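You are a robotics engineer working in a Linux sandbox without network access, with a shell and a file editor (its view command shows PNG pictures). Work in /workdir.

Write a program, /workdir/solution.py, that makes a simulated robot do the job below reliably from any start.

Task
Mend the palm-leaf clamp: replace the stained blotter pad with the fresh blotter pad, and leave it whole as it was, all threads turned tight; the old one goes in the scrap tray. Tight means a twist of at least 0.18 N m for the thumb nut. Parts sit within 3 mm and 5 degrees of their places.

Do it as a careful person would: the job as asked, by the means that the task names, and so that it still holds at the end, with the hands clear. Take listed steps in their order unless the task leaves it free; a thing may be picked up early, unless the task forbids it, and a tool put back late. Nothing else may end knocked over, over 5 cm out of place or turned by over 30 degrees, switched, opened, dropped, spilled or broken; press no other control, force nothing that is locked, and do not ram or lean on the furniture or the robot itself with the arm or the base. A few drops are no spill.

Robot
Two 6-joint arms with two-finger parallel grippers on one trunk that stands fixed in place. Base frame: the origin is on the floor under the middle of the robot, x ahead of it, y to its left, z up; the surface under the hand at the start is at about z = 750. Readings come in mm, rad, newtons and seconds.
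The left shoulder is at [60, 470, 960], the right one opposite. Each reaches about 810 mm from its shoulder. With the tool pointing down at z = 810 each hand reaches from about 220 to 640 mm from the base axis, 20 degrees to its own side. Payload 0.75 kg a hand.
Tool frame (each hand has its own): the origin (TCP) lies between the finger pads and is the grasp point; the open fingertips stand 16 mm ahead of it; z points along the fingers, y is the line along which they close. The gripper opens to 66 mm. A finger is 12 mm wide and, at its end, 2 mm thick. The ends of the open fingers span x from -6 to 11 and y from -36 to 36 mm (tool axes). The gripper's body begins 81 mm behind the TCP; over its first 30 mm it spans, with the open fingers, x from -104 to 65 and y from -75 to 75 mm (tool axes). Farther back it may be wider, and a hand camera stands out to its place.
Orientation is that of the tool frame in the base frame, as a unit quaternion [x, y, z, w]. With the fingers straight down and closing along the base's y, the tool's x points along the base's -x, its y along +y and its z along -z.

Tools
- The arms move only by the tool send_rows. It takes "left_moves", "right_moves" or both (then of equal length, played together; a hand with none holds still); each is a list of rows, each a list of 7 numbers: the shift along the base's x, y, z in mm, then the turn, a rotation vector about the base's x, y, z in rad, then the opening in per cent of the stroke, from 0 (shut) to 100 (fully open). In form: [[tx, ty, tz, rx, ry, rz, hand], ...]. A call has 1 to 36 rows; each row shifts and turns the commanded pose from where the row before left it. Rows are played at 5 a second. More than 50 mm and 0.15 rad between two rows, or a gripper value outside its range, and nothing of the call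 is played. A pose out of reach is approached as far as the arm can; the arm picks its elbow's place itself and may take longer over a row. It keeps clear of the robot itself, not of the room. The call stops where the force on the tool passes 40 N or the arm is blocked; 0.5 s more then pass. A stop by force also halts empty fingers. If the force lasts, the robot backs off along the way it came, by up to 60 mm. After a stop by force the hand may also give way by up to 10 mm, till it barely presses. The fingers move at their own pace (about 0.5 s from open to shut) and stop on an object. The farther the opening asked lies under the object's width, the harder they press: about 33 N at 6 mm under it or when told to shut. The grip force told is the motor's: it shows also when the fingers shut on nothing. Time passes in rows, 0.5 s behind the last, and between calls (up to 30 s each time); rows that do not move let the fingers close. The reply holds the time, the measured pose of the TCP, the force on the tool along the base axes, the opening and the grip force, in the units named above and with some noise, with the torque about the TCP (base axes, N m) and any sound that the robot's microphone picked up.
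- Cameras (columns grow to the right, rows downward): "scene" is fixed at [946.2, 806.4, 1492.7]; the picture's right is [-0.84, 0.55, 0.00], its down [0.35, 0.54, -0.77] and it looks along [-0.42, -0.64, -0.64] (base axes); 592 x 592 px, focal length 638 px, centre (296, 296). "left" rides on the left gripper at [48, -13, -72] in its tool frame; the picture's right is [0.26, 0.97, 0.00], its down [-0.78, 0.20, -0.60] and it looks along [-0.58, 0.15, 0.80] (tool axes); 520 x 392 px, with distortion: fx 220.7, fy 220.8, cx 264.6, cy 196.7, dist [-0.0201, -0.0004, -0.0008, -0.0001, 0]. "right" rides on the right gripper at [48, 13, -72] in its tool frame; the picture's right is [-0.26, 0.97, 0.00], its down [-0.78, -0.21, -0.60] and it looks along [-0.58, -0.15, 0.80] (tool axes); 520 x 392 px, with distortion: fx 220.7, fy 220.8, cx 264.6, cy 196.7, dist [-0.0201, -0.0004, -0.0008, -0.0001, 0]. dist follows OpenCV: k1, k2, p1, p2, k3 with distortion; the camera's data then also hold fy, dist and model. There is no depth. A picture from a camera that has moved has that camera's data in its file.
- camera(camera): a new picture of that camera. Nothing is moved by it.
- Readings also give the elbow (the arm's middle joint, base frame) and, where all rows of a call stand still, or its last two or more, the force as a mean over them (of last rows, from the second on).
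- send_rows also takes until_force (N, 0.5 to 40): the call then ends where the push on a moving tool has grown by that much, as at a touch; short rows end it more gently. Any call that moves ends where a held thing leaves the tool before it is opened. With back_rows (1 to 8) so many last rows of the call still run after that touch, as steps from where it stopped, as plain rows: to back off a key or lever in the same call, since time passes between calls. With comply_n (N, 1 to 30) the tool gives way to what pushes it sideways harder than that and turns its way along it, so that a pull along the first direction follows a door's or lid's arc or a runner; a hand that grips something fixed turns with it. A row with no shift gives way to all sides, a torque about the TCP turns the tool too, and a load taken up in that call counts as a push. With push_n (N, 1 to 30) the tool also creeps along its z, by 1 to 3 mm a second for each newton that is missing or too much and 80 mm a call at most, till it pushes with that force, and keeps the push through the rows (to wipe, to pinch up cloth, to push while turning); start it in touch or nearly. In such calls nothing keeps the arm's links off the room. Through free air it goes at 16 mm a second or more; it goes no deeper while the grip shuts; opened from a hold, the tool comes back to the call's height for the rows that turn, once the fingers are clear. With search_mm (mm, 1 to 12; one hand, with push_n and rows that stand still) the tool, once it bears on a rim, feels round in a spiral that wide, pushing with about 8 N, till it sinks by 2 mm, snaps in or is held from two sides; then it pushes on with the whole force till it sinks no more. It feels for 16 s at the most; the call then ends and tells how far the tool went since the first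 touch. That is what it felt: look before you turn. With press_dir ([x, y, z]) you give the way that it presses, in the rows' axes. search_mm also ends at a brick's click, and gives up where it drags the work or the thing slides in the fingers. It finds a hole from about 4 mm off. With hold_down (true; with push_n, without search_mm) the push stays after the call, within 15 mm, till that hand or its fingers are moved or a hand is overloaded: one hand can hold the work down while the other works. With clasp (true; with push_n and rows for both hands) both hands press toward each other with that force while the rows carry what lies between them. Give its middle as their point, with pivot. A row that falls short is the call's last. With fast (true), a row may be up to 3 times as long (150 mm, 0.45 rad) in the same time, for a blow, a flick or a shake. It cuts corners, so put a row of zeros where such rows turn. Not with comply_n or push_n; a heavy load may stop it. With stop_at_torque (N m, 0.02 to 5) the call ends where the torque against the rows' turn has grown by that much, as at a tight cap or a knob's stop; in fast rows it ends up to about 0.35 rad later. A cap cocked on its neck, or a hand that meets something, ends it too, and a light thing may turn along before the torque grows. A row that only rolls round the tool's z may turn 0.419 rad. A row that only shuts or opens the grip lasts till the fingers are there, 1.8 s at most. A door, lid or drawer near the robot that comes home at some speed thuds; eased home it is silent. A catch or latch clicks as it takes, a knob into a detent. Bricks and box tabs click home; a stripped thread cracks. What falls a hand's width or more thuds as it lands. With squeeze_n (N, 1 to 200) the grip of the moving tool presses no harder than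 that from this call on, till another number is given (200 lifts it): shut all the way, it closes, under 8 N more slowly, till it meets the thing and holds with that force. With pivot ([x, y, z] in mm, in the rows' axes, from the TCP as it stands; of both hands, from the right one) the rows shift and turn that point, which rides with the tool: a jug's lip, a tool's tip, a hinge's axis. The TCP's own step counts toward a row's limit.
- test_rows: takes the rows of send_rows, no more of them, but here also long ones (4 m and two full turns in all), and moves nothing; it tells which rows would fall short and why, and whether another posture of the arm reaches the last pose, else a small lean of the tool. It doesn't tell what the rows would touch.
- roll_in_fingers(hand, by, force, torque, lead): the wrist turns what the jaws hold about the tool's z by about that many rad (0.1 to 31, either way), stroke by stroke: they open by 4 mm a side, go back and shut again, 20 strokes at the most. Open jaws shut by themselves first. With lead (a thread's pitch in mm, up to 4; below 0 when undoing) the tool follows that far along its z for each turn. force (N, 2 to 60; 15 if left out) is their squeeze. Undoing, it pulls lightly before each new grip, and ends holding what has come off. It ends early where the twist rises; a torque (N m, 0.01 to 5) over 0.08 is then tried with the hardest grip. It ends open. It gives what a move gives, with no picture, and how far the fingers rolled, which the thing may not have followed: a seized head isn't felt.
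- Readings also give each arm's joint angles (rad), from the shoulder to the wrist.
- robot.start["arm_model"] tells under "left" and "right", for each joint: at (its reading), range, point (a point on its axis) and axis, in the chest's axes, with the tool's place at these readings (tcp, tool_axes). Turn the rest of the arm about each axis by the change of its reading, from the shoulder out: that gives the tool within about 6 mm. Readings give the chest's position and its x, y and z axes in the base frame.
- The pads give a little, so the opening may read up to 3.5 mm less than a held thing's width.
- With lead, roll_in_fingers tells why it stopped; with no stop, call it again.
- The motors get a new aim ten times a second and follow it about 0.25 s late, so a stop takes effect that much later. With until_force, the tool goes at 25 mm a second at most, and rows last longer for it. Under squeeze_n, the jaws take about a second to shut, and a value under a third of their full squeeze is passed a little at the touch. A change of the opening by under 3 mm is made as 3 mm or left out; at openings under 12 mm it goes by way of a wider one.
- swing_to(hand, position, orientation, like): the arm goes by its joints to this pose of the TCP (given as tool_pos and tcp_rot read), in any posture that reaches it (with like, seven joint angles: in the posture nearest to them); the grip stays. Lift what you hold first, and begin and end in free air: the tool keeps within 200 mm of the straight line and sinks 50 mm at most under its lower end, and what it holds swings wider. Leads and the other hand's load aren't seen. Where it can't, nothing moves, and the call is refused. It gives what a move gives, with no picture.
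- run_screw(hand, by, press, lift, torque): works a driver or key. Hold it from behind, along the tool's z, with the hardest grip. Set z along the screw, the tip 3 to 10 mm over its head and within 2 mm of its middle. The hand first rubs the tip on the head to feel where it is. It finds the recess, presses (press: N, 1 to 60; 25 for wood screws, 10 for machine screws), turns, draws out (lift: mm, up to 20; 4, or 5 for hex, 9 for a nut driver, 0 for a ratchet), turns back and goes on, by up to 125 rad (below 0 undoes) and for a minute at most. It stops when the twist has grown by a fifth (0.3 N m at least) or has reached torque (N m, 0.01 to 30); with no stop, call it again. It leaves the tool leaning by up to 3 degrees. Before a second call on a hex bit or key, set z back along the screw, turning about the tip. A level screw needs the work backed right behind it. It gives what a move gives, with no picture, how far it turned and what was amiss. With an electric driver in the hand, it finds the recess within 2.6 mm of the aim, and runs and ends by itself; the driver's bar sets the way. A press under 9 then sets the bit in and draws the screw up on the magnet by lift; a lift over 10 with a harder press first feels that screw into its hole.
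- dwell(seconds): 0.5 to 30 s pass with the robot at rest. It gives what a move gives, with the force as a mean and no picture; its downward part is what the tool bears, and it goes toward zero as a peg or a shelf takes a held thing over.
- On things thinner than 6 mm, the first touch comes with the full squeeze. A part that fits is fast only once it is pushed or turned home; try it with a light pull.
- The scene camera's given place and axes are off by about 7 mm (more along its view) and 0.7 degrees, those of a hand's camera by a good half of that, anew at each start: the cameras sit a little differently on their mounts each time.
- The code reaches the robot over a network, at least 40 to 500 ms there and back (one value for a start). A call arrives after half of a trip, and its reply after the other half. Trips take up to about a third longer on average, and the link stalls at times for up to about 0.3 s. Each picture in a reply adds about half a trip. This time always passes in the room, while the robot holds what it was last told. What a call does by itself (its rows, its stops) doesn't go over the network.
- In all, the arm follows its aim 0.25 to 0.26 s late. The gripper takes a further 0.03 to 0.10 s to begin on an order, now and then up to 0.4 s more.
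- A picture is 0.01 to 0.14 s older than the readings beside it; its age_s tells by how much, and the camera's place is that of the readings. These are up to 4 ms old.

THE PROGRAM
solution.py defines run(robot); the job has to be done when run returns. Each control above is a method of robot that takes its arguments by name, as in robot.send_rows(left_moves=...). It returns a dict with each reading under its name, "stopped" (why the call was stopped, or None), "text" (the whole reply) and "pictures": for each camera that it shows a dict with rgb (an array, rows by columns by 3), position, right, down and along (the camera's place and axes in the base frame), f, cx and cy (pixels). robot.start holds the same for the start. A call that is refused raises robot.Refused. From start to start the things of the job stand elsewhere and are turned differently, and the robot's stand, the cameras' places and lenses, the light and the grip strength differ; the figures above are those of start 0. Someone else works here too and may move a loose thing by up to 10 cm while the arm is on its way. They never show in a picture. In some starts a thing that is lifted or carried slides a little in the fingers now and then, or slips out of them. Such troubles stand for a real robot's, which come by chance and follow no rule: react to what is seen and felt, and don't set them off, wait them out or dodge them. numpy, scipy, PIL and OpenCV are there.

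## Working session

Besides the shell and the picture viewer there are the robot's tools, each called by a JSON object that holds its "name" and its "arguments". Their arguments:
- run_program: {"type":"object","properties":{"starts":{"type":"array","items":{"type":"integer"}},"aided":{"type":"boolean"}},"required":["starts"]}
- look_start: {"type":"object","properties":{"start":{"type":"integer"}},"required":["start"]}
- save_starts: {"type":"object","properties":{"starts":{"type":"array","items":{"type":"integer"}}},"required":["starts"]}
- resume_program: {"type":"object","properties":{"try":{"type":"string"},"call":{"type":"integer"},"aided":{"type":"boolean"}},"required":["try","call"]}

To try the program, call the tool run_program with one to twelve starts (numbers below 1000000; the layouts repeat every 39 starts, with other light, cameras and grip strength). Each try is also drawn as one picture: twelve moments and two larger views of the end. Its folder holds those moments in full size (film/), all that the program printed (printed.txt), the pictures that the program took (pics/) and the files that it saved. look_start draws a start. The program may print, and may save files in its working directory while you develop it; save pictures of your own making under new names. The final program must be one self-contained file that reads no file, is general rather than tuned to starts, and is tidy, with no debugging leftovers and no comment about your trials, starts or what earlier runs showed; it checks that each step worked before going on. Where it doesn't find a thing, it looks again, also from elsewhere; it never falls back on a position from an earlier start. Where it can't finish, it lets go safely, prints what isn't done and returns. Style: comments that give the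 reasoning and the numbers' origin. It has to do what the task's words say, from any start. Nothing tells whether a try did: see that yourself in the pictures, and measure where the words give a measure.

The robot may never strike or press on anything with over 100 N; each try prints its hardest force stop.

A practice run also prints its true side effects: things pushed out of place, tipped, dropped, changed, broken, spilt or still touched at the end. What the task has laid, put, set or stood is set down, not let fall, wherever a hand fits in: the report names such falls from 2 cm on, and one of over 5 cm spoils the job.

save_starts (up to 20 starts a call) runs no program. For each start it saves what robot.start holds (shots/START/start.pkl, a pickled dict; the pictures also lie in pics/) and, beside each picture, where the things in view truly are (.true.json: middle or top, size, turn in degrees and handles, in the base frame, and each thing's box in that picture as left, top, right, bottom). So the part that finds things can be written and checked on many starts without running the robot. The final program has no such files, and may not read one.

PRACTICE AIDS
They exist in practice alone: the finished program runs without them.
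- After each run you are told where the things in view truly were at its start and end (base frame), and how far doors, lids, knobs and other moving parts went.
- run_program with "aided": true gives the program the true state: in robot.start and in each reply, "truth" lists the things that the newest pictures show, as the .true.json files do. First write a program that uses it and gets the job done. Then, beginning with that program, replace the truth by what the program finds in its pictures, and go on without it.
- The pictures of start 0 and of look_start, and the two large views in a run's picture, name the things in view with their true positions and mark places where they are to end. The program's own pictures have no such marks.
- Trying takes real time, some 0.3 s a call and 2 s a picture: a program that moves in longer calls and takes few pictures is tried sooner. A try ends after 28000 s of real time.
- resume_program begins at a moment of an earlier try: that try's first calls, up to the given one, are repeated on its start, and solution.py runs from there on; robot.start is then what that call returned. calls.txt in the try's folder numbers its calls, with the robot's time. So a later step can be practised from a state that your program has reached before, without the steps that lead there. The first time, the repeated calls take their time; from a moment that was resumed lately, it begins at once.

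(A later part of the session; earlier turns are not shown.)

View /workdir/v/m0.png

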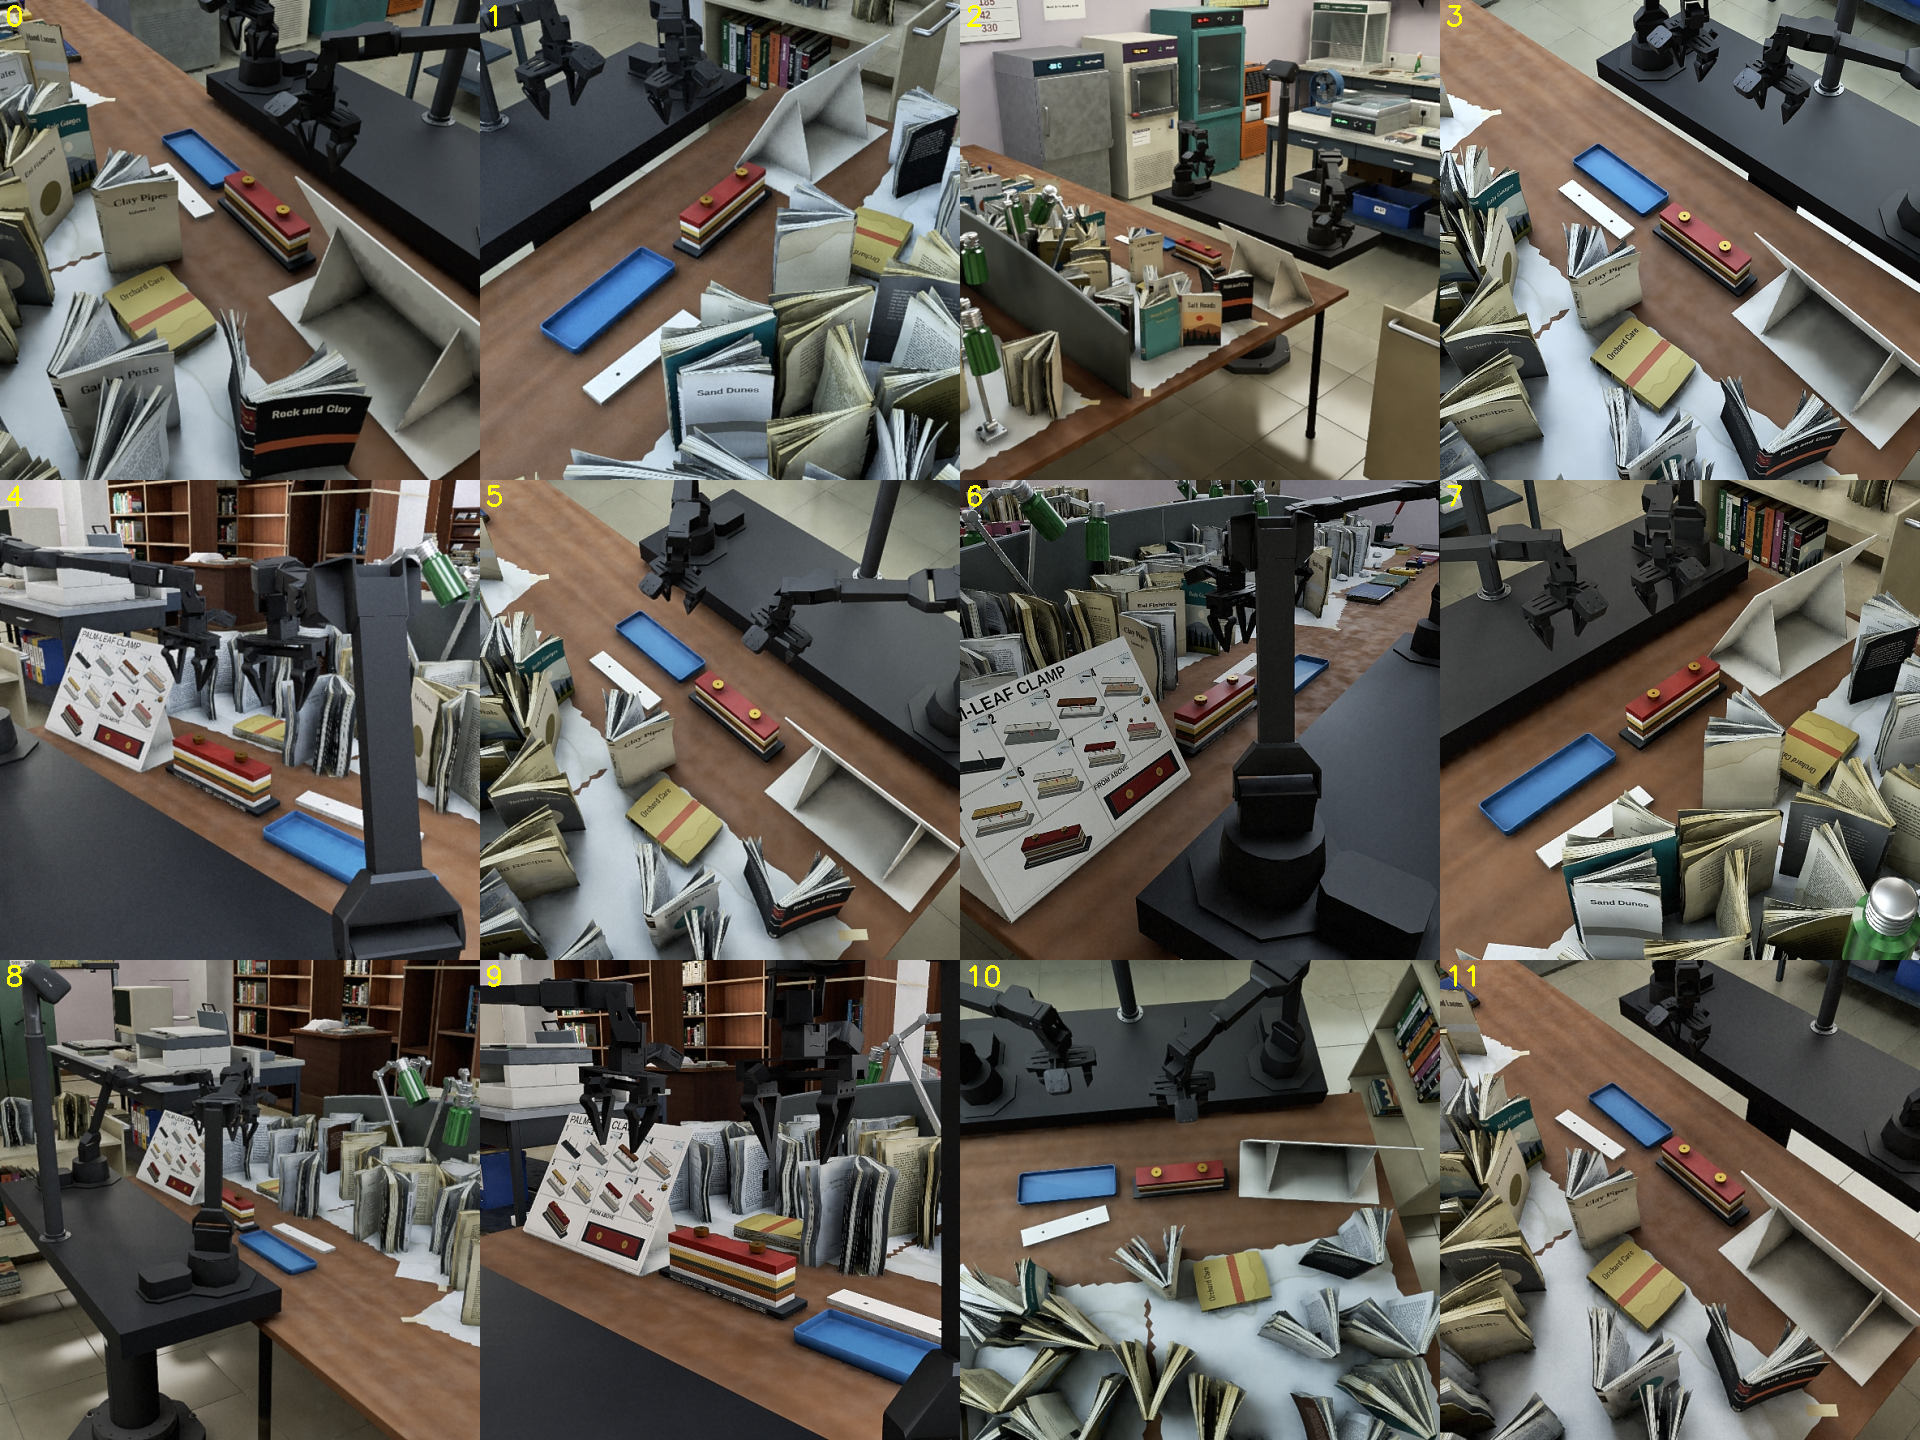

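View /workdir/v/m1.png

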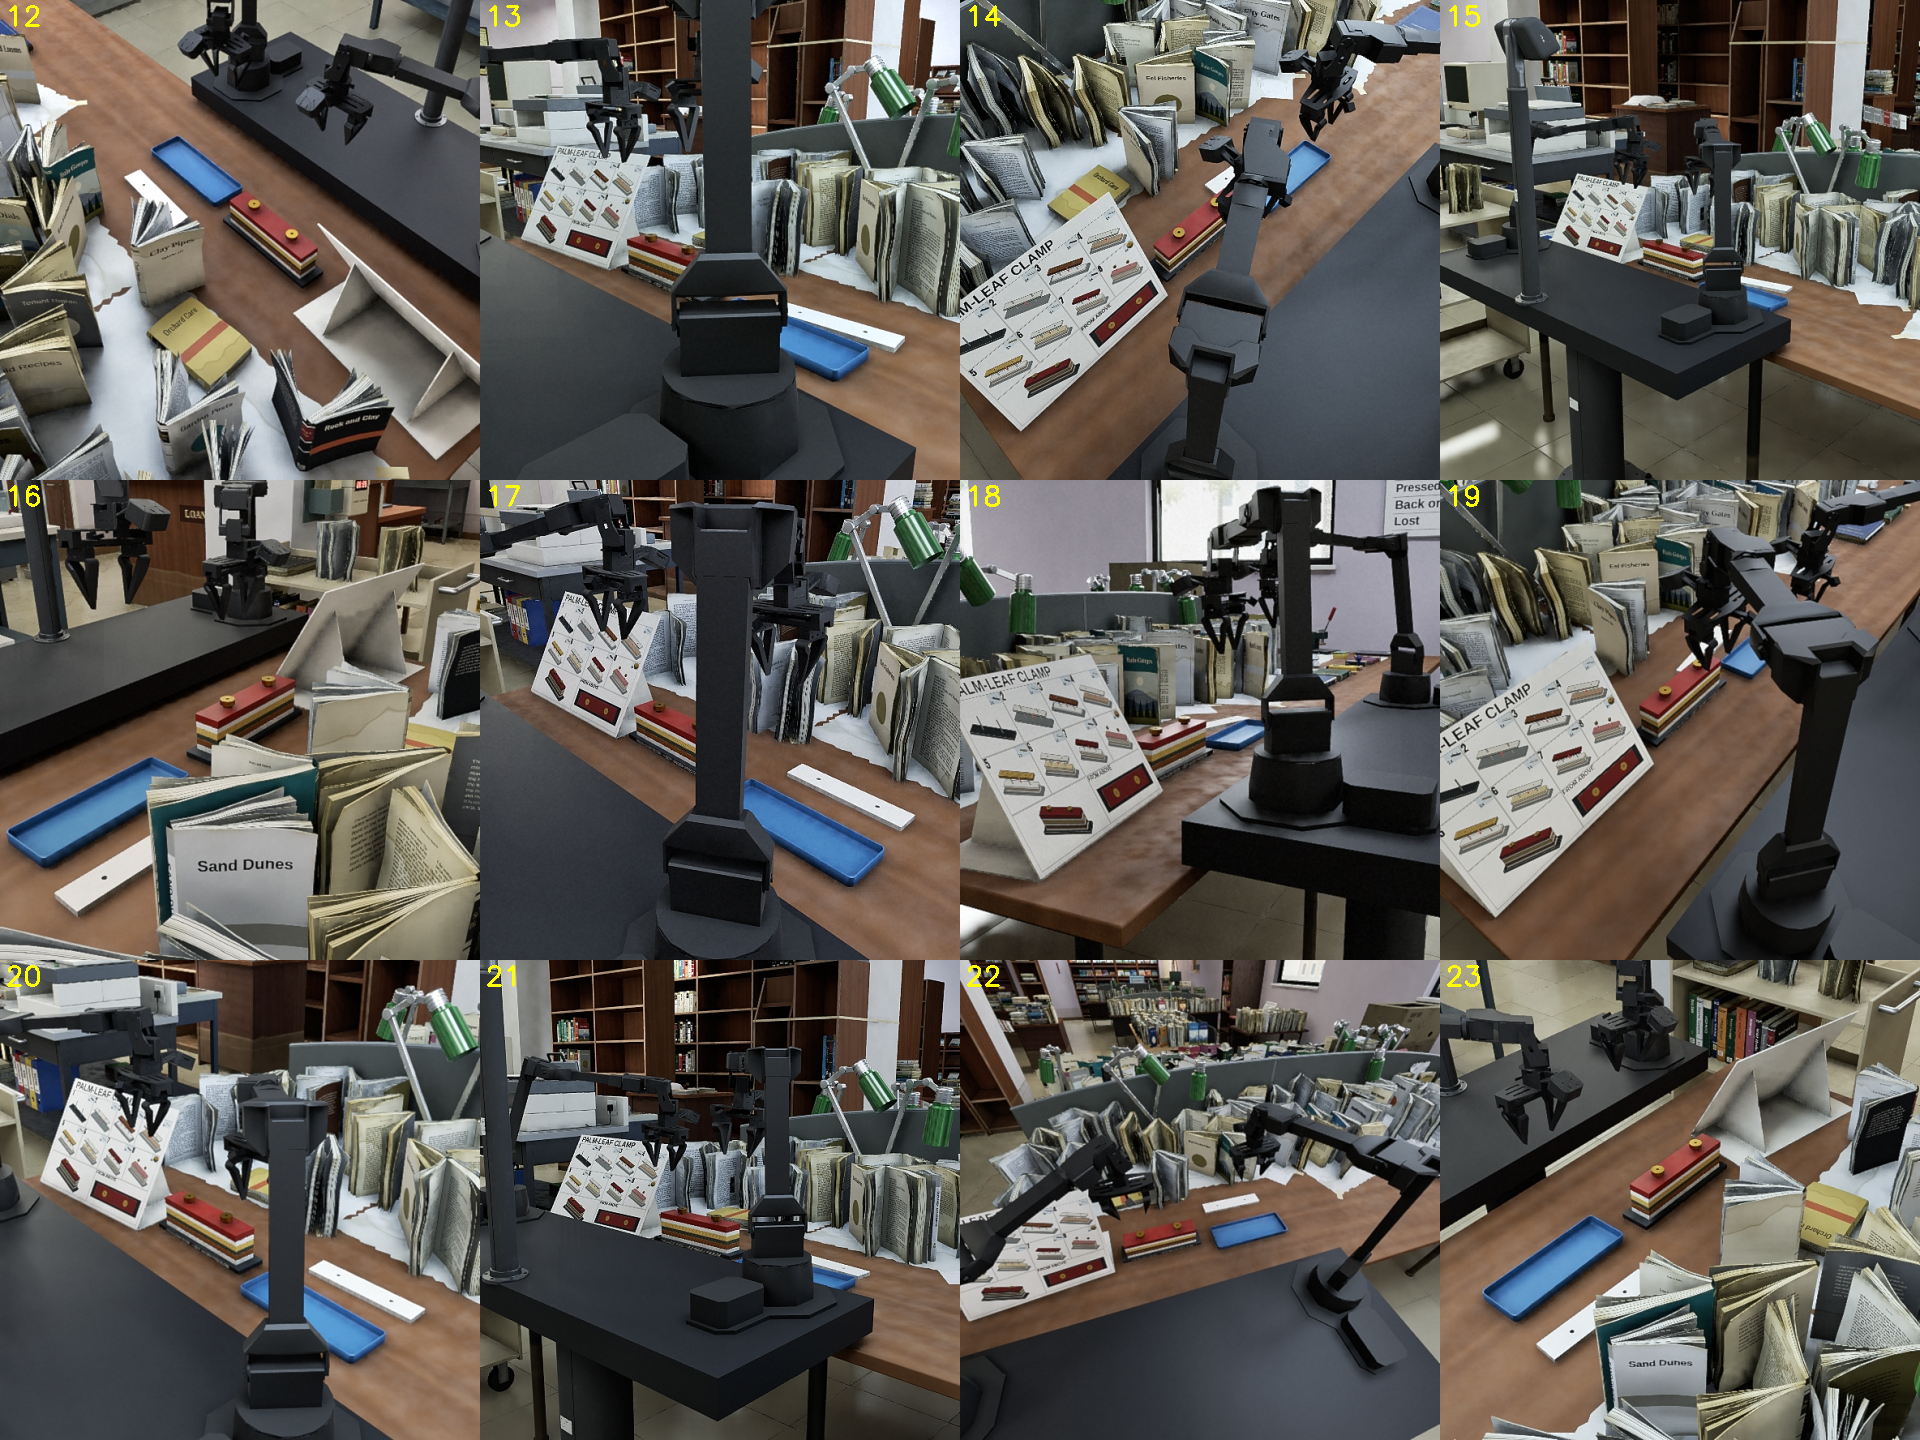

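View /workdir/v/m2.png

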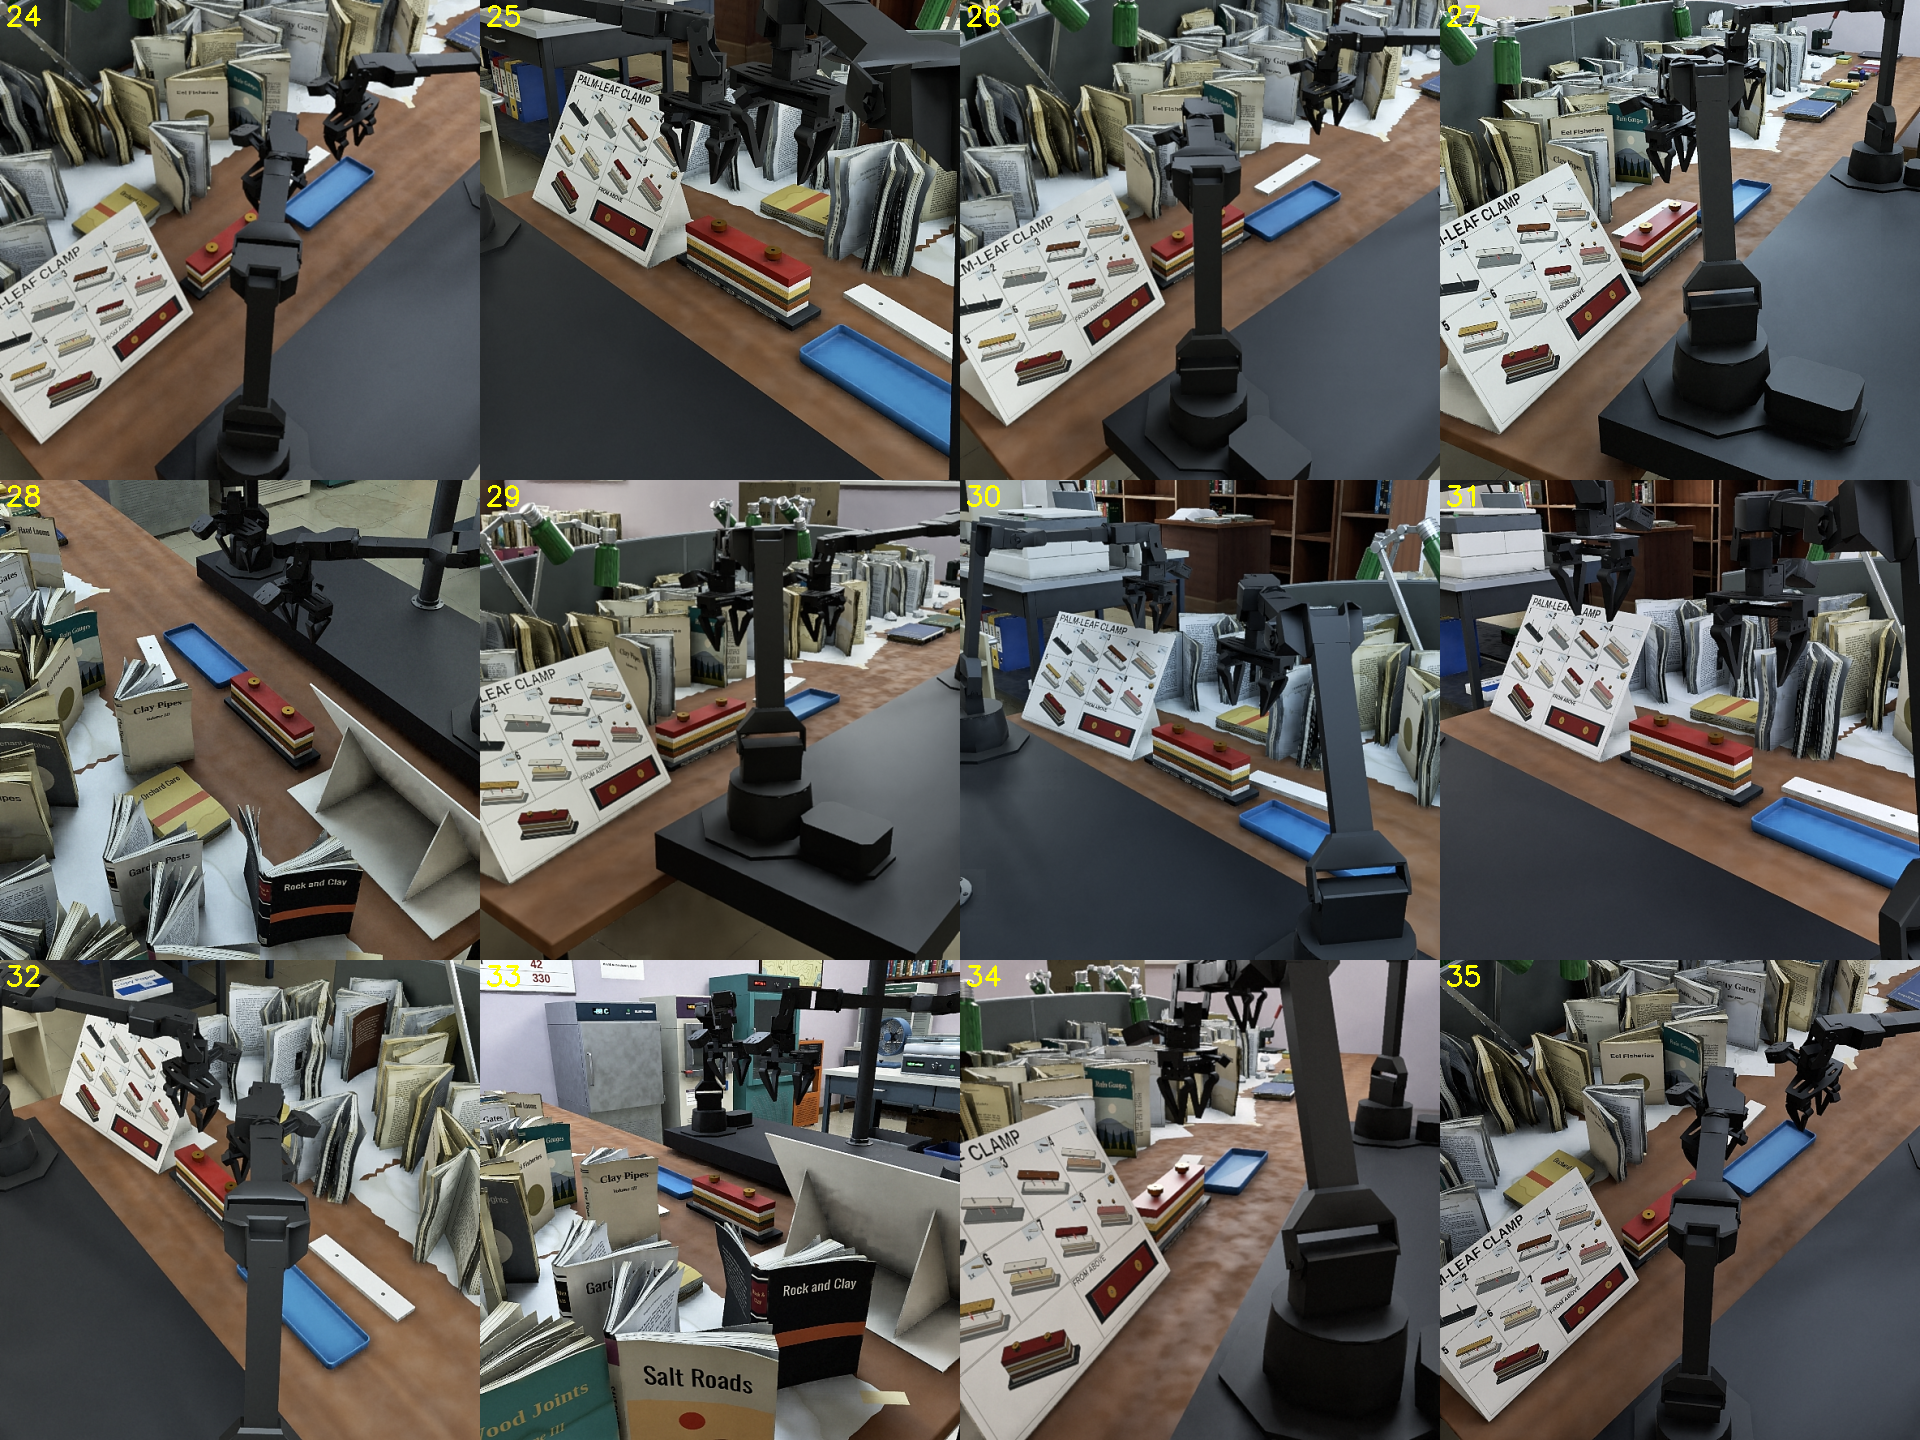

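```bash
cd /workdir; python - <<'E'
import pickle,cv2,numpy as np
from scipy.spatial.transform import Rotation as R
def load(s): return pickle.load(open(f'shots/{s}/start.pkl','rb'))
def top(p,z,x0=0,x1=900,y0=-600,y1=700,sc=0.7):
    xs=np.arange(x1,x0,-1/sc); ys=np.arange(y1,y0,-1/sc)
    Y,X=np.meshgrid(ys,xs)
    P=np.stack([X,Y,np.full_like(X,z)],-1)-p['position']
    w=P@p['along']; u=P@p['right']/w*p['f']+p['cx']; v=P@p['down']/w*p['f']+p['cy']
    im=cv2.remap(p['rgb'][...,::-1].copy(),u.astype('f4'),v.astype('f4'),cv2.INTER_CUBIC)
    for x in range(x0,x1,100):
        cv2.line(im,(0,int((x1-x)*sc)),(im.shape[1],int((x1-x)*sc)),(0,255,255),1); cv2.putText(im,str(x),(2,int((x1-x)*sc)-2),0,.45,(0,255,255))
    for y in range(y0,y1,100):
        cv2.line(im,(int((y1-y)*sc),0),(int((y1-y)*sc),im.shape[0]),(0,255,255),1); cv2.putText(im,str(y),(int((y1-y)*sc)+2,12),0,.45,(0,255,255))
    return im
a=np.hstack([top(load(10)['pictures']['scene'],750),top(load(19)['pictures']['scene'],750)])
b=load(25)['pictures']['scene']['rgb'][70:420,50:450,::-1]
b=cv2.resize(b,None,fx=2.2,fy=2.2,interpolation=cv2.INTER_CUBIC)
c=load(9)['pictures']['scene']['rgb'][300:450,210:420,::-1]
c=cv2.resize(c,None,fx=4.4,fy=4.4,interpolation=cv2.INTER_CUBIC)
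o=np.zeros((a.shape[0]+b.shape[0],a.shape[1],3),np.uint8); o[:a.shape[0]]=a; o[a.shape[0]:,:b.shape[1]]=b; o[a.shape[0]:a.shape[0]+c.shape[0],b.shape[1]:b.shape[1]+c.shape[1]]=c
cv2.imwrite('v/a.png',o)
for s in range(0,39,3):
    d=load(s)
    for h in ['left','right']:
        p=d['pictures'][h]; Rt=R.from_quat(d[h+'_tcp_rot']).as_matrix()
        print(s,h,np.round(Rt.T@(p['position']-d[h+'_tool_pos']),1),np.round(Rt.T@p['along'],3),np.round(Rt.T@p['right'],3),p['f'],p['fy'],p['cx'],p['cy'],p['dist'][:2],p['rgb'].shape, d[h+'_tool_pos'])
E
```

```text
0 left [ 48.3 -12.5 -71.5] [-0.578  0.154  0.801] [ 0.255  0.967 -0.002] 220.7 220.8 264.6 196.7 [-0.0201 -0.0004] (392, 520, 3) [374.2, 183.1, 992.2]
0 right [ 48.4  11.8 -72.7] [-0.577 -0.152  0.802] [-0.257  0.966 -0.001] 220.7 220.8 264.6 196.7 [-0.0201 -0.0004] (392, 520, 3) [310.3, -168.7, 1071.4]
3 left [ 49.1 -12.4 -71. ] [-0.574  0.152  0.805] [0.257 0.966 0.   ] 220.7 220.8 264.6 196.7 [-0.0201 -0.0004] (392, 520, 3) [260.1, 126.6, 1095.5]
3 right [ 48.3  11.6 -72.6] [-0.575 -0.154  0.804] [-0.257  0.966  0.001] 220.7 220.8 264.6 196.7 [-0.0201 -0.0004] (392, 520, 3) [264.8, -114.6, 1090.1]
6 left [ 49.3 -12.7 -71.3] [-0.576  0.152  0.803] [0.255 0.967 0.   ] 220.7 220.8 264.6 196.7 [-0.0201 -0.0004] (392, 520, 3) [336.2, 105.8, 991.6]
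6 right [ 48.1  12.1 -72.3] [-0.576 -0.154  0.803] [-0.257  0.967  0.002] 220.7 220.8 264.6 196.7 [-0.0201 -0.0004] (392, 520, 3) [370.6, -189.8, 992.3]
9 left [ 48.1 -12.3 -71.5] [-0.575  0.153  0.804] [ 0.256  0.967 -0.001] 220.7 220.8 264.6 196.7 [-0.0201 -0.0004] (392, 520, 3) [316.8, 156.9, 1040.3]
9 right [ 48.9  12.  -72.5] [-0.576 -0.154  0.803] [-0.258  0.966 -0.   ] 220.7 220.8 264.6 196.7 [-0.0201 -0.0004] (392, 520, 3) [316.7, -156.0, 1062.3]
12 left [ 47.8 -12.4 -71.6] [-0.577  0.152  0.803] [0.256 0.967 0.001] 220.7 220.8 264.6 196.7 [-0.0201 -0.0004] (392, 520, 3) [281.6, 62.5, 1064.5]
12 right [ 49.2  12.7 -72.6] [-0.577 -0.153  0.803] [-0.257  0.966 -0.001] 220.7 220.8 264.6 196.7 [-0.0201 -0.0004] (392, 520, 3) [344.8, -236.2, 1084.4]
15 left [ 48.7 -12.3 -71.4] [-0.576  0.151  0.803] [0.256 0.967 0.002] 220.7 220.8 264.6 196.7 [-0.0201 -0.0004] (392, 520, 3) [267.1, 112.1, 1081.4]
15 right [ 48.1  11.4 -71.9] [-0.575 -0.155  0.803] [-0.257  0.966  0.002] 220.7 220.8 264.6 196.7 [-0.0201 -0.0004] (392, 520, 3) [312.4, -165.1, 1086.4]
18 left [ 48.6 -12.3 -71.7] [-0.577  0.153  0.802] [0.257 0.966 0.   ] 220.7 220.8 264.6 196.7 [-0.0201 -0.0004] (392, 520, 3) [315.9, 158.2, 1030.8]
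18 right [ 48.5  12.1 -72.4] [-0.577 -0.154  0.802] [-0.256  0.967  0.001] 220.7 220.8 264.6 196.7 [-0.0201 -0.0004] (392, 520, 3) [316.0, -157.3, 1065.1]
21 left [ 48.2 -12.3 -71.5] [-0.574  0.153  0.804] [ 0.257  0.967 -0.001] 220.7 220.8 264.6 196.7 [-0.0201 -0.0004] (392, 520, 3) [331.8, 119.4, 991.8]
21 right [ 48.2  11.9 -72.6] [-0.574 -0.154  0.804] [-0.257  0.967  0.002] 220.7 220.8 264.6 196.7 [-0.0201 -0.0004] (392, 520, 3) [314.7, -160.1, 1052.3]
24 left [ 47.8 -12.9 -71.6] [-0.578  0.151  0.802] [0.254 0.967 0.001] 220.7 220.8 264.6 196.7 [-0.0201 -0.0004] (392, 520, 3) [328.2, 130.5, 1050.5]
24 right [ 50.1  13.4 -71.6] [-0.576 -0.155  0.803] [-0.258  0.966  0.001] 220.7 220.8 264.6 196.7 [-0.0201 -0.0004] (392, 520, 3) [330.9, -121.7, 1042.9]
27 left [ 48.5 -13.1 -71.8] [-0.576  0.153  0.803] [ 0.256  0.967 -0.   ] 220.7 220.8 264.6 196.7 [-0.0201 -0.0004] (392, 520, 3) [338.9, 98.4, 991.8]
27 right [ 47.4  13.1 -72.3] [-0.575 -0.155  0.803] [-0.258  0.966  0.001] 220.7 220.8 264.6 196.7 [-0.0201 -0.0004] (392, 520, 3) [339.3, -243.9, 1038.4]
30 left [ 48.6 -12.3 -71.6] [-0.577  0.154  0.802] [ 0.257  0.966 -0.001] 220.7 220.8 264.6 196.7 [-0.0201 -0.0004] (392, 520, 3) [455.7, 387.4, 1043.7]
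30 right [ 48.   11.9 -72.5] [-0.575 -0.151  0.804] [-0.255  0.967 -0.001] 220.7 220.8 264.6 196.7 [-0.0201 -0.0004] (392, 520, 3) [349.7, -42.7, 990.6]
33 left [ 48.5 -13.3 -71.7] [-0.578  0.154  0.802] [ 0.256  0.967 -0.001] 220.7 220.8 264.6 196.7 [-0.0201 -0.0004] (392, 520, 3) [321.1, 147.7, 1059.0]
33 right [ 48.   13.6 -72.3] [-0.577 -0.153  0.802] [-0.257  0.966 -0.001] 220.7 220.8 264.6 196.7 [-0.0201 -0.0004] (392, 520, 3) [269.9, -103.4, 1064.4]
36 left [ 48.2 -13.6 -71.5] [-0.578  0.155  0.801] [ 0.258  0.966 -0.001] 220.7 220.8 264.6 196.7 [-0.0201 -0.0004] (392, 520, 3) [332.2, 119.4, 1014.6]
36 right [ 47.8  13.7 -72.6] [-0.577 -0.153  0.803] [-0.256  0.967  0.   ] 220.7 220.8 264.6 196.7 [-0.0201 -0.0004] (392, 520, 3) [320.5, -147.7, 1041.4]
```

View /workdir/v/a.png

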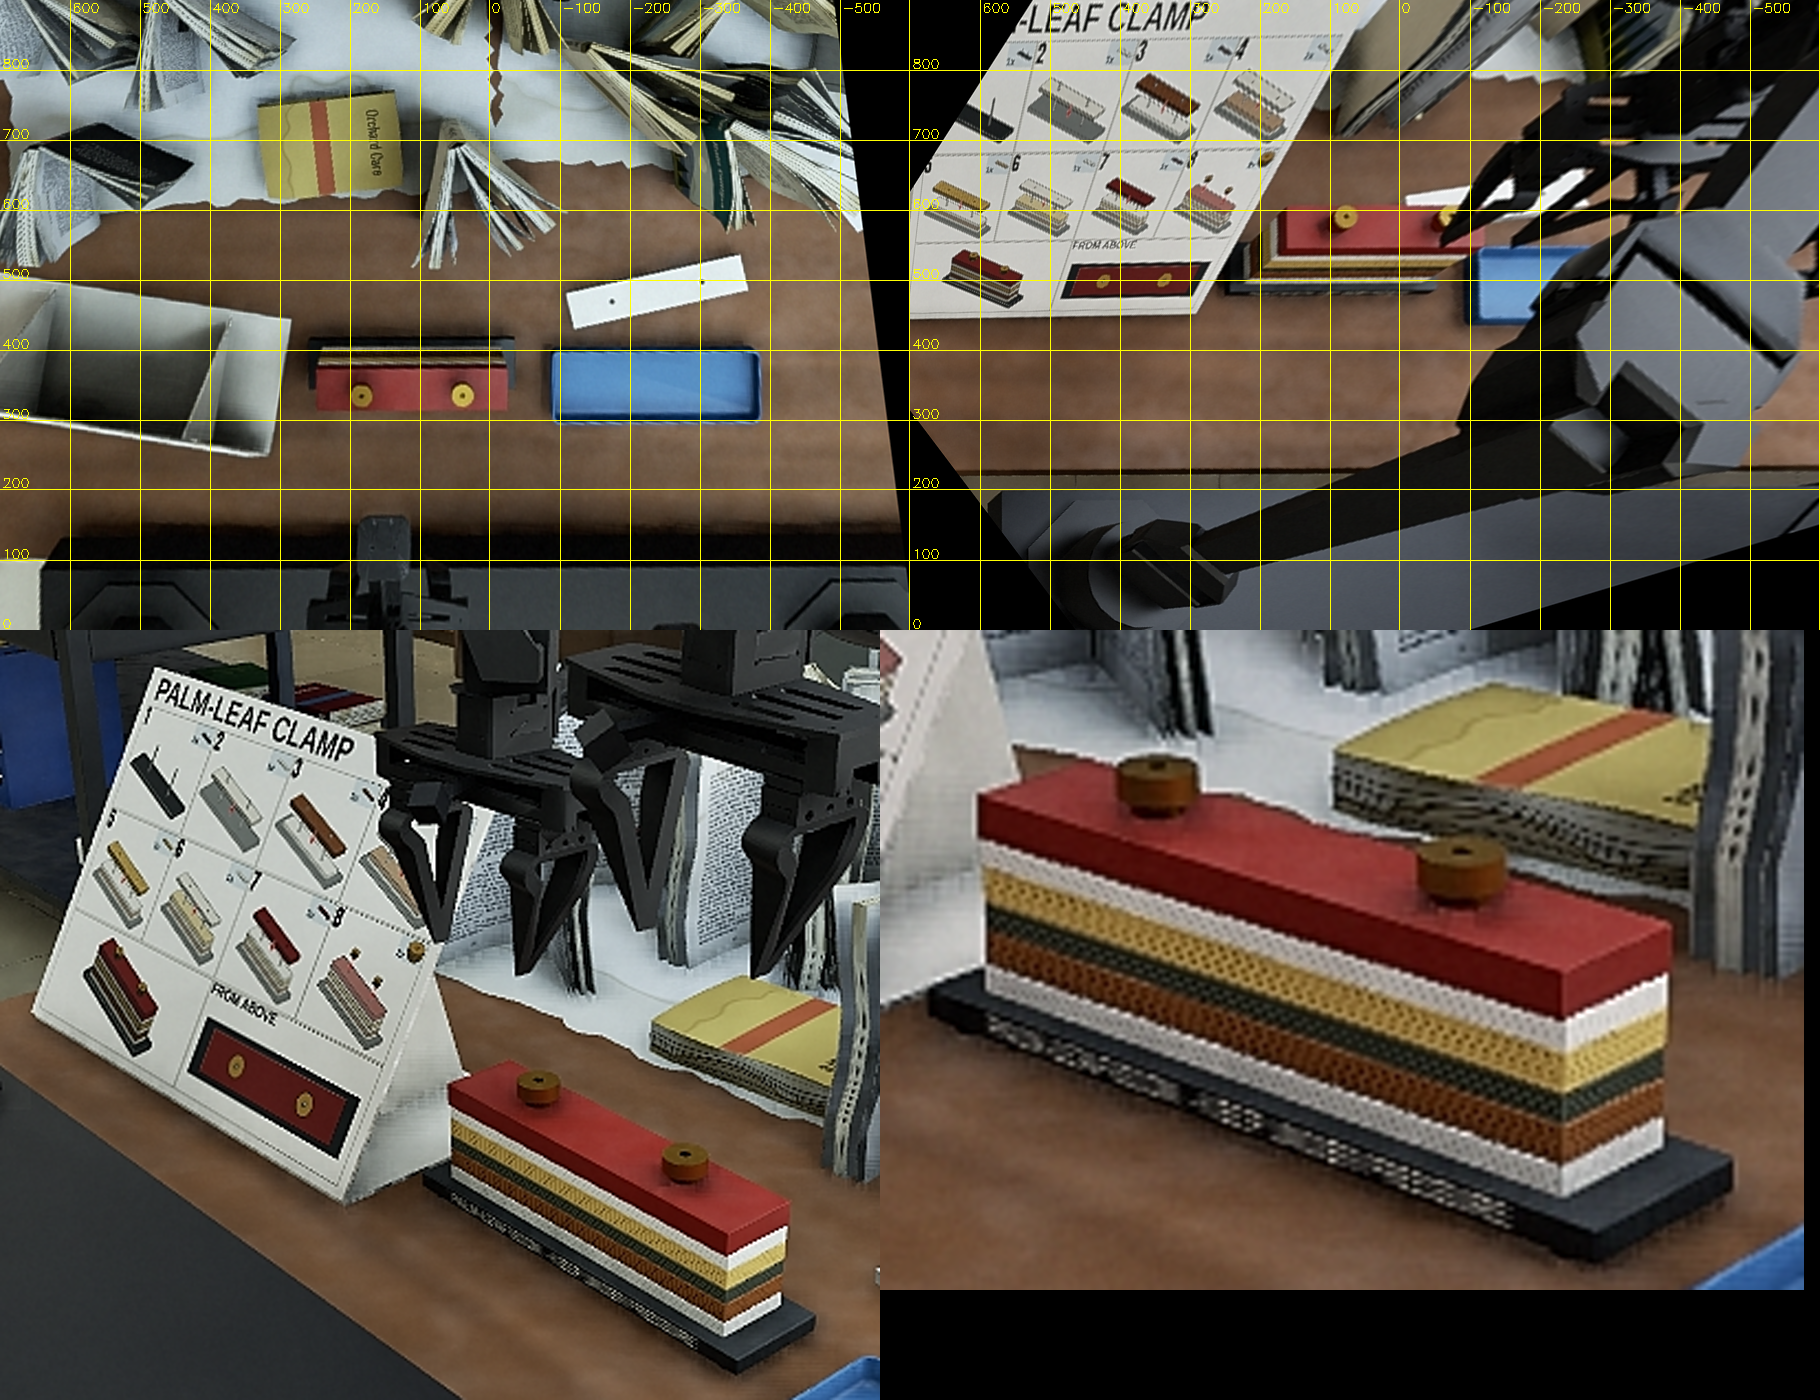

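```bash
mkdir -p /workdir/dev; cd /workdir; cat > dev/base0.py <<'E'
import numpy as np, pickle, time
from scipy.spatial.transform import Rotation as Rot
def rv(v): return Rot.from_rotvec(v).as_matrix()
def vr(R): return Rot.from_matrix(R).as_rotvec()
DOWN=np.diag([-1.,1,-1])
def down(yaw): return rv([0,0,np.radians(yaw)])@DOWN
LOG=[]
class H:
    def __init__(s,robot,name):
        s.r=robot; s.n=name; s.last=robot.start
        s.p,s.R=s.read(); s.g=100
    def read(s,d=None):
        d=d or s.last
        return np.array(d[s.n+'_tool_pos'],float),Rot.from_quat(d[s.n+'_tcp_rot']).as_matrix()
    def go(s,p=None,R=None,g=None,step=30,rstep=0.12,hold=0,tag='',**kw):
        p=s.p if p is None else np.array(p,float); R=s.R if R is None else R
        if g is not None: s.g=g
        d=p-s.p; w=vr(R@s.R.T)
        n=int(max(1,np.ceil(np.linalg.norm(d)/step),np.ceil(np.linalg.norm(w)/rstep)))
        rows=[[*(d/n),*(w/n),s.g]]*n+[[0]*6+[s.g]]*hold
        rows=[[float(x) for x in r] for r in rows]
        for i in range(0,len(rows),36):
            s.last=s.r.send_rows(**{s.n+'_moves':rows[i:i+36]},**kw)
        s.p,s.R=p,R
        s.show(tag)
        return s.last
    def show(s,tag=''):
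        mp,mR=s.read(); L=s.last
        print(tag,s.n,'t',L['t'],'cmd',np.round(s.p,1),'err',np.round(mp-s.p,1),np.round(np.degrees(vr(mR@s.R.T)),2),'F',L[s.n+'_ft_force'],'M',L[s.n+'_moment'],'gap',L[s.n+'_finger_gap'],L[s.n+'_grip_force'],L['stopped'],list(L.get('pictures',{})))
    def pic(s,tag,cam=None):
        d=s.r.camera(camera=cam or s.n)
        LOG.append((tag,d))
        return d
def save():
    pickle.dump(LOG,open('log.pkl','wb'))
def thing(d,name):
    return [t for t in d['truth'] if t['name']==name]
E
cat > dev/e1.py <<'E'
def run(robot):
    print(type(robot.start['truth']), str(robot.start['truth'])[:600])
    L=H(robot,'left'); R=H(robot,'right')
    bed=np.array([410,65,750.])
    d=L.go(bed+[-30,0,260],down(0)); print(d['text']); d=L.pic('a0'); print(d['text']); print(d.keys())
    L.go(bed+[-20,20,200],down(-45)); L.pic('a1')
    L.go(bed+[0,20,180],down(-90)); L.pic('a2')
    L.go(bed+[0,20,140]); L.pic('a3'); L.pic('a3s','scene')
    L.go(hold=2,tag='hold');L.go(hold=2,tag='hold')
    for ax in range(3):
        for st in [1,1,1,1,1,1,-1,-1,-1,-1,-1,-1]:
            e=np.zeros(3); e[ax]=st
            L.go(L.p+e,tag=f'step{ax} {st}')
        L.pic(f'b{ax}')
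    for ax in range(3):
        for st in [1,1,1,1,-1,-1,-1,-1]:
            e=np.zeros(3); e[ax]=np.radians(st)
            L.go(R=rv(e)@L.R,tag=f'rot{ax} {st}')
    L.go(g=50,hold=3); L.pic('g50')
    L.go(g=0,hold=3); L.pic('g0')
    L.go(g=100,hold=3)
    L.go(bed+[0,0,180],down(0));L.go(bed+[0,0,180],down(90)); L.pic('c0')
    L.go(bed+[0,0,140]); L.pic('c1')
    L.go(bed+[0,0,200],down(0))
    L.go(bed+[-120,0,200]);L.go(bed+[-120,0,70]); L.pic('text')
    L.go(bed+[-100,0,40]); L.pic('text2')
    L.go(bed+[-120,0,250])
    L.go([300,300,1050])
    R.go([420,-200,950],down(0)); R.pic('r0')
    R.go([450,-200,900],down(90)); R.pic('r1')
    R.go([494,-174,830],down(90)); R.pic('r2')
    R.go([450,-200,950])
    save()
E
cat dev/base0.py dev/e1.py > solution.py
```

```text
(no output)
```

{"name": "run_program", "arguments": {"starts": [0], "aided": true}}

```text
start 0: the program ran to its end; ended at 127 s after 99 calls; force stops 0; side effects: none; picture: runs/003_start0/film.png
truly, at the start (base frame, mm): blotter pad middle [410.0, 65.0, 770.0], turned -90.0 degrees; dark leaf bundle middle [410.0, 65.0, 781.0], turned -90.0 degrees; fresh blotter pad middle [494.0, -174.0, 755.0], turned -91.0 degrees; pale leaf bundle middle [410.0, 65.0, 804.0], turned -90.0 degrees; blotter pad middle [410.0, 65.0, 816.0], turned -90.0 degrees; clamp board middle [410.0, 65.0, 829.0], turned -90.0 degrees; thumb nut middle [410.0, 130.0, 845.0], turned -90.0 degrees; thumb nut middle [410.0, 0.0, 845.0], turned -90.0 degrees; stained blotter pad middle [410.0, 65.0, 793.0], turned -90.0 degrees; scrap top [380.0, -275.0, 754.0], turned -90.0 degrees; clamp bed middle [410.0, 65.0, 797.0], turned -90.0 degrees; leaflet middle [428.0, 453.0, 883.0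], turned -91.0 degrees; scrap tray middle [380.0, -275.0, 761.0], turned -90.0 degrees; fanned book middle [680.0, -12.0, 853.0], turned -71.0 degrees; toppled book middle [718.0, 175.0, 765.0], turned -174.0 degrees
truly, at the end (base frame, mm): blotter pad middle [410.0, 65.0, 770.0], turned -90.0 degrees; dark leaf bundle middle [410.0, 65.0, 781.0], turned -90.0 degrees; fresh blotter pad middle [494.0, -174.0, 755.0], turned -91.0 degrees; pale leaf bundle middle [410.0, 65.0, 804.0], turned -90.0 degrees; blotter pad middle [410.0, 65.0, 816.0], turned -90.0 degrees; clamp board middle [410.0, 65.0, 829.0], turned -90.0 degrees; thumb nut middle [410.0, 130.0, 845.0], turned -90.0 degrees; thumb nut middle [410.0, 0.0, 845.0], turned -90.0 degrees; stained blotter pad middle [410.0, 65.0, 793.0], turned -90.0 degrees; scrap top [380.0, -275.0, 754.0], turned -90.0 degrees; scrap tray middle [380.0, -275.0, 761.0], turned -90.0 degrees; leaflet middle [428.0, 453.0, 883.0], turned -91.0 degrees; fanned book middle [680.0, -12.0, 853.0], turned -71.0 degrees; fanned book middle [710.0, -352.0, 865.0], turned -53.0 degrees; clamp bed middle [410.0, 65.0, 797.0], turned -90.0 degrees; fanned book middle [820.0, -220.0, 855.0], turned -32.0 degrees
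left t 81.8 cmd [410.  85. 890.] err [ -0.4   2.6 -10.6] [0.71 2.03 0.3 ] F [5.6, -5.8, -1.1] M [-0.01, 0.03, 0.02] gap 66.0 0.1 None []
rot2 -1 left t 82.9 cmd [410.  85. 890.] err [ -0.4   2.6 -10.5] [0.57 2.03 0.16] F [-1.3, 0.6, -2.2] M [-0.12, -0.07, 0.0] gap 66.0 0.0 None []
 left t 84.8 cmd [410.  85. 890.] err [ -0.4   2.5 -10.1] [0.65 1.94 0.16] F [3.6, -4.8, -1.0] M [0.01, 0.05, 0.0] gap 33.0 0.0 None []
 left t 87.3 cmd [410.  85. 890.] err [-0.7  2.7 -9.8] [0.65 1.94 0.16] F [4.0, -4.2, -1.6] M [0.0, 0.01, 0.02] gap 0.0 26.0 None []
 left t 90.0 cmd [410.  85. 890.] err [-0.8  2.7 -9.4] [0.49 1.94 0.16] F [5.3, -5.4, -0.4] M [0.12, 0.15, 0.01] gap 66.0 0.0 None []
 left t 93.7 cmd [410.  65. 930.] err [ 0.3  2.7 -1. ] [ 0.23 -0.23 -0.11] F [-8.4, 10.0, -1.8] M [-0.22, -0.11, -0.02] gap 66.0 0.1 None []
 left t 97.6 cmd [410.  65. 930.] err [-0.1  2.6 -0.2] [ 1.62 -0.16 -0.32] F [-7.3, 8.6, -0.9] M [-0.11, -0.1, -0.06] gap 66.0 0.1 None []
 left t 99.6 cmd [410.  65. 890.] err [0.9 0.7 3.8] [ 1.21 -0.4  -0.08] F [1.0, -1.0, 4.2] M [0.14, 0.08, 0.0] gap 66.0 0.1 None []
 left t 103.9 cmd [410.  65. 950.] err [ -0.6   1.4 -16.3] [1.37 1.03 0.34] F [0.7, -1.2, -5.4] M [-0.25, -0.1, 0.02] gap 66.0 0.1 None []
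 left t 105.7 cmd [290.  65. 950.] err [ 0.9 -0.3 -8.3] [ 1.26  0.34 -0.11] F [5.6, -10.6, 0.2] M [0.18, 0.16, 0.04] gap 66.0 0.0 None []
 left t 107.6 cmd [290.  65. 820.] err [0.1 0.6 6.1] [-0.23 -0.46 -0.11] F [1.1, -1.6, 3.9] M [0.16, 0.13, 0.0] gap 66.0 0.1 None []
 left t 109.5 cmd [310.  65. 790.] err [-2.8  6.   2.2] [ 0.46 -0.11  0.23] F [-4.5, 6.1, 2.6] M [0.2, 0.12, -0.01] gap 66.0 0.0 None []
 left t 112.7 cmd [ 290.   65. 1000.] err [  1.8   2.2 -12.5] [1.38 0.46 0.  ] F [0.9, -2.2, -4.5] M [-0.14, -0.14, -0.04] gap 66.0 0.1 None []
 left t 115.4 cmd [ 300.  300. 1050.] err [ 4.  -1.4  1.7] [-0.11 -0.23  0.23] F [6.7, -3.9, 2.0] M [-0.1, -0.24, 0.05] gap 66.0 0.1 None []
 right t 117.5 cmd [ 420. -200.  950.] err [-2.4  0.6  3.2] [ 0.34 -0.23 -0.46] F [-0.8, -0.4, 2.0] M [-0.05, 0.25, -0.01] gap 66.0 0.1 None []
 right t 121.9 cmd [ 450. -200.  900.] err [-3.9 -0.9  1.4] [0.08 1.38 0.16] F [-0.8, -0.8, 1.7] M [-0.15, 0.21, 0.03] gap 66.0 0.0 None []
 right t 124.1 cmd [ 494. -174.  830.] err [-7.1 -4.4  0.4] [-0.08  1.86  0.16] F [-7.8, -5.0, 1.4] M [-0.18, 0.16, -0.04] gap 66.0 0.1 None []
 right t 126.6 cmd [ 450. -200.  950.] err [ 1.1  0.4 -9.7] [-0.16  1.94  0.16] F [9.4, 5.8, -0.7] M [0.08, -0.16, -0.01] gap 66.0 0.0 None []
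```

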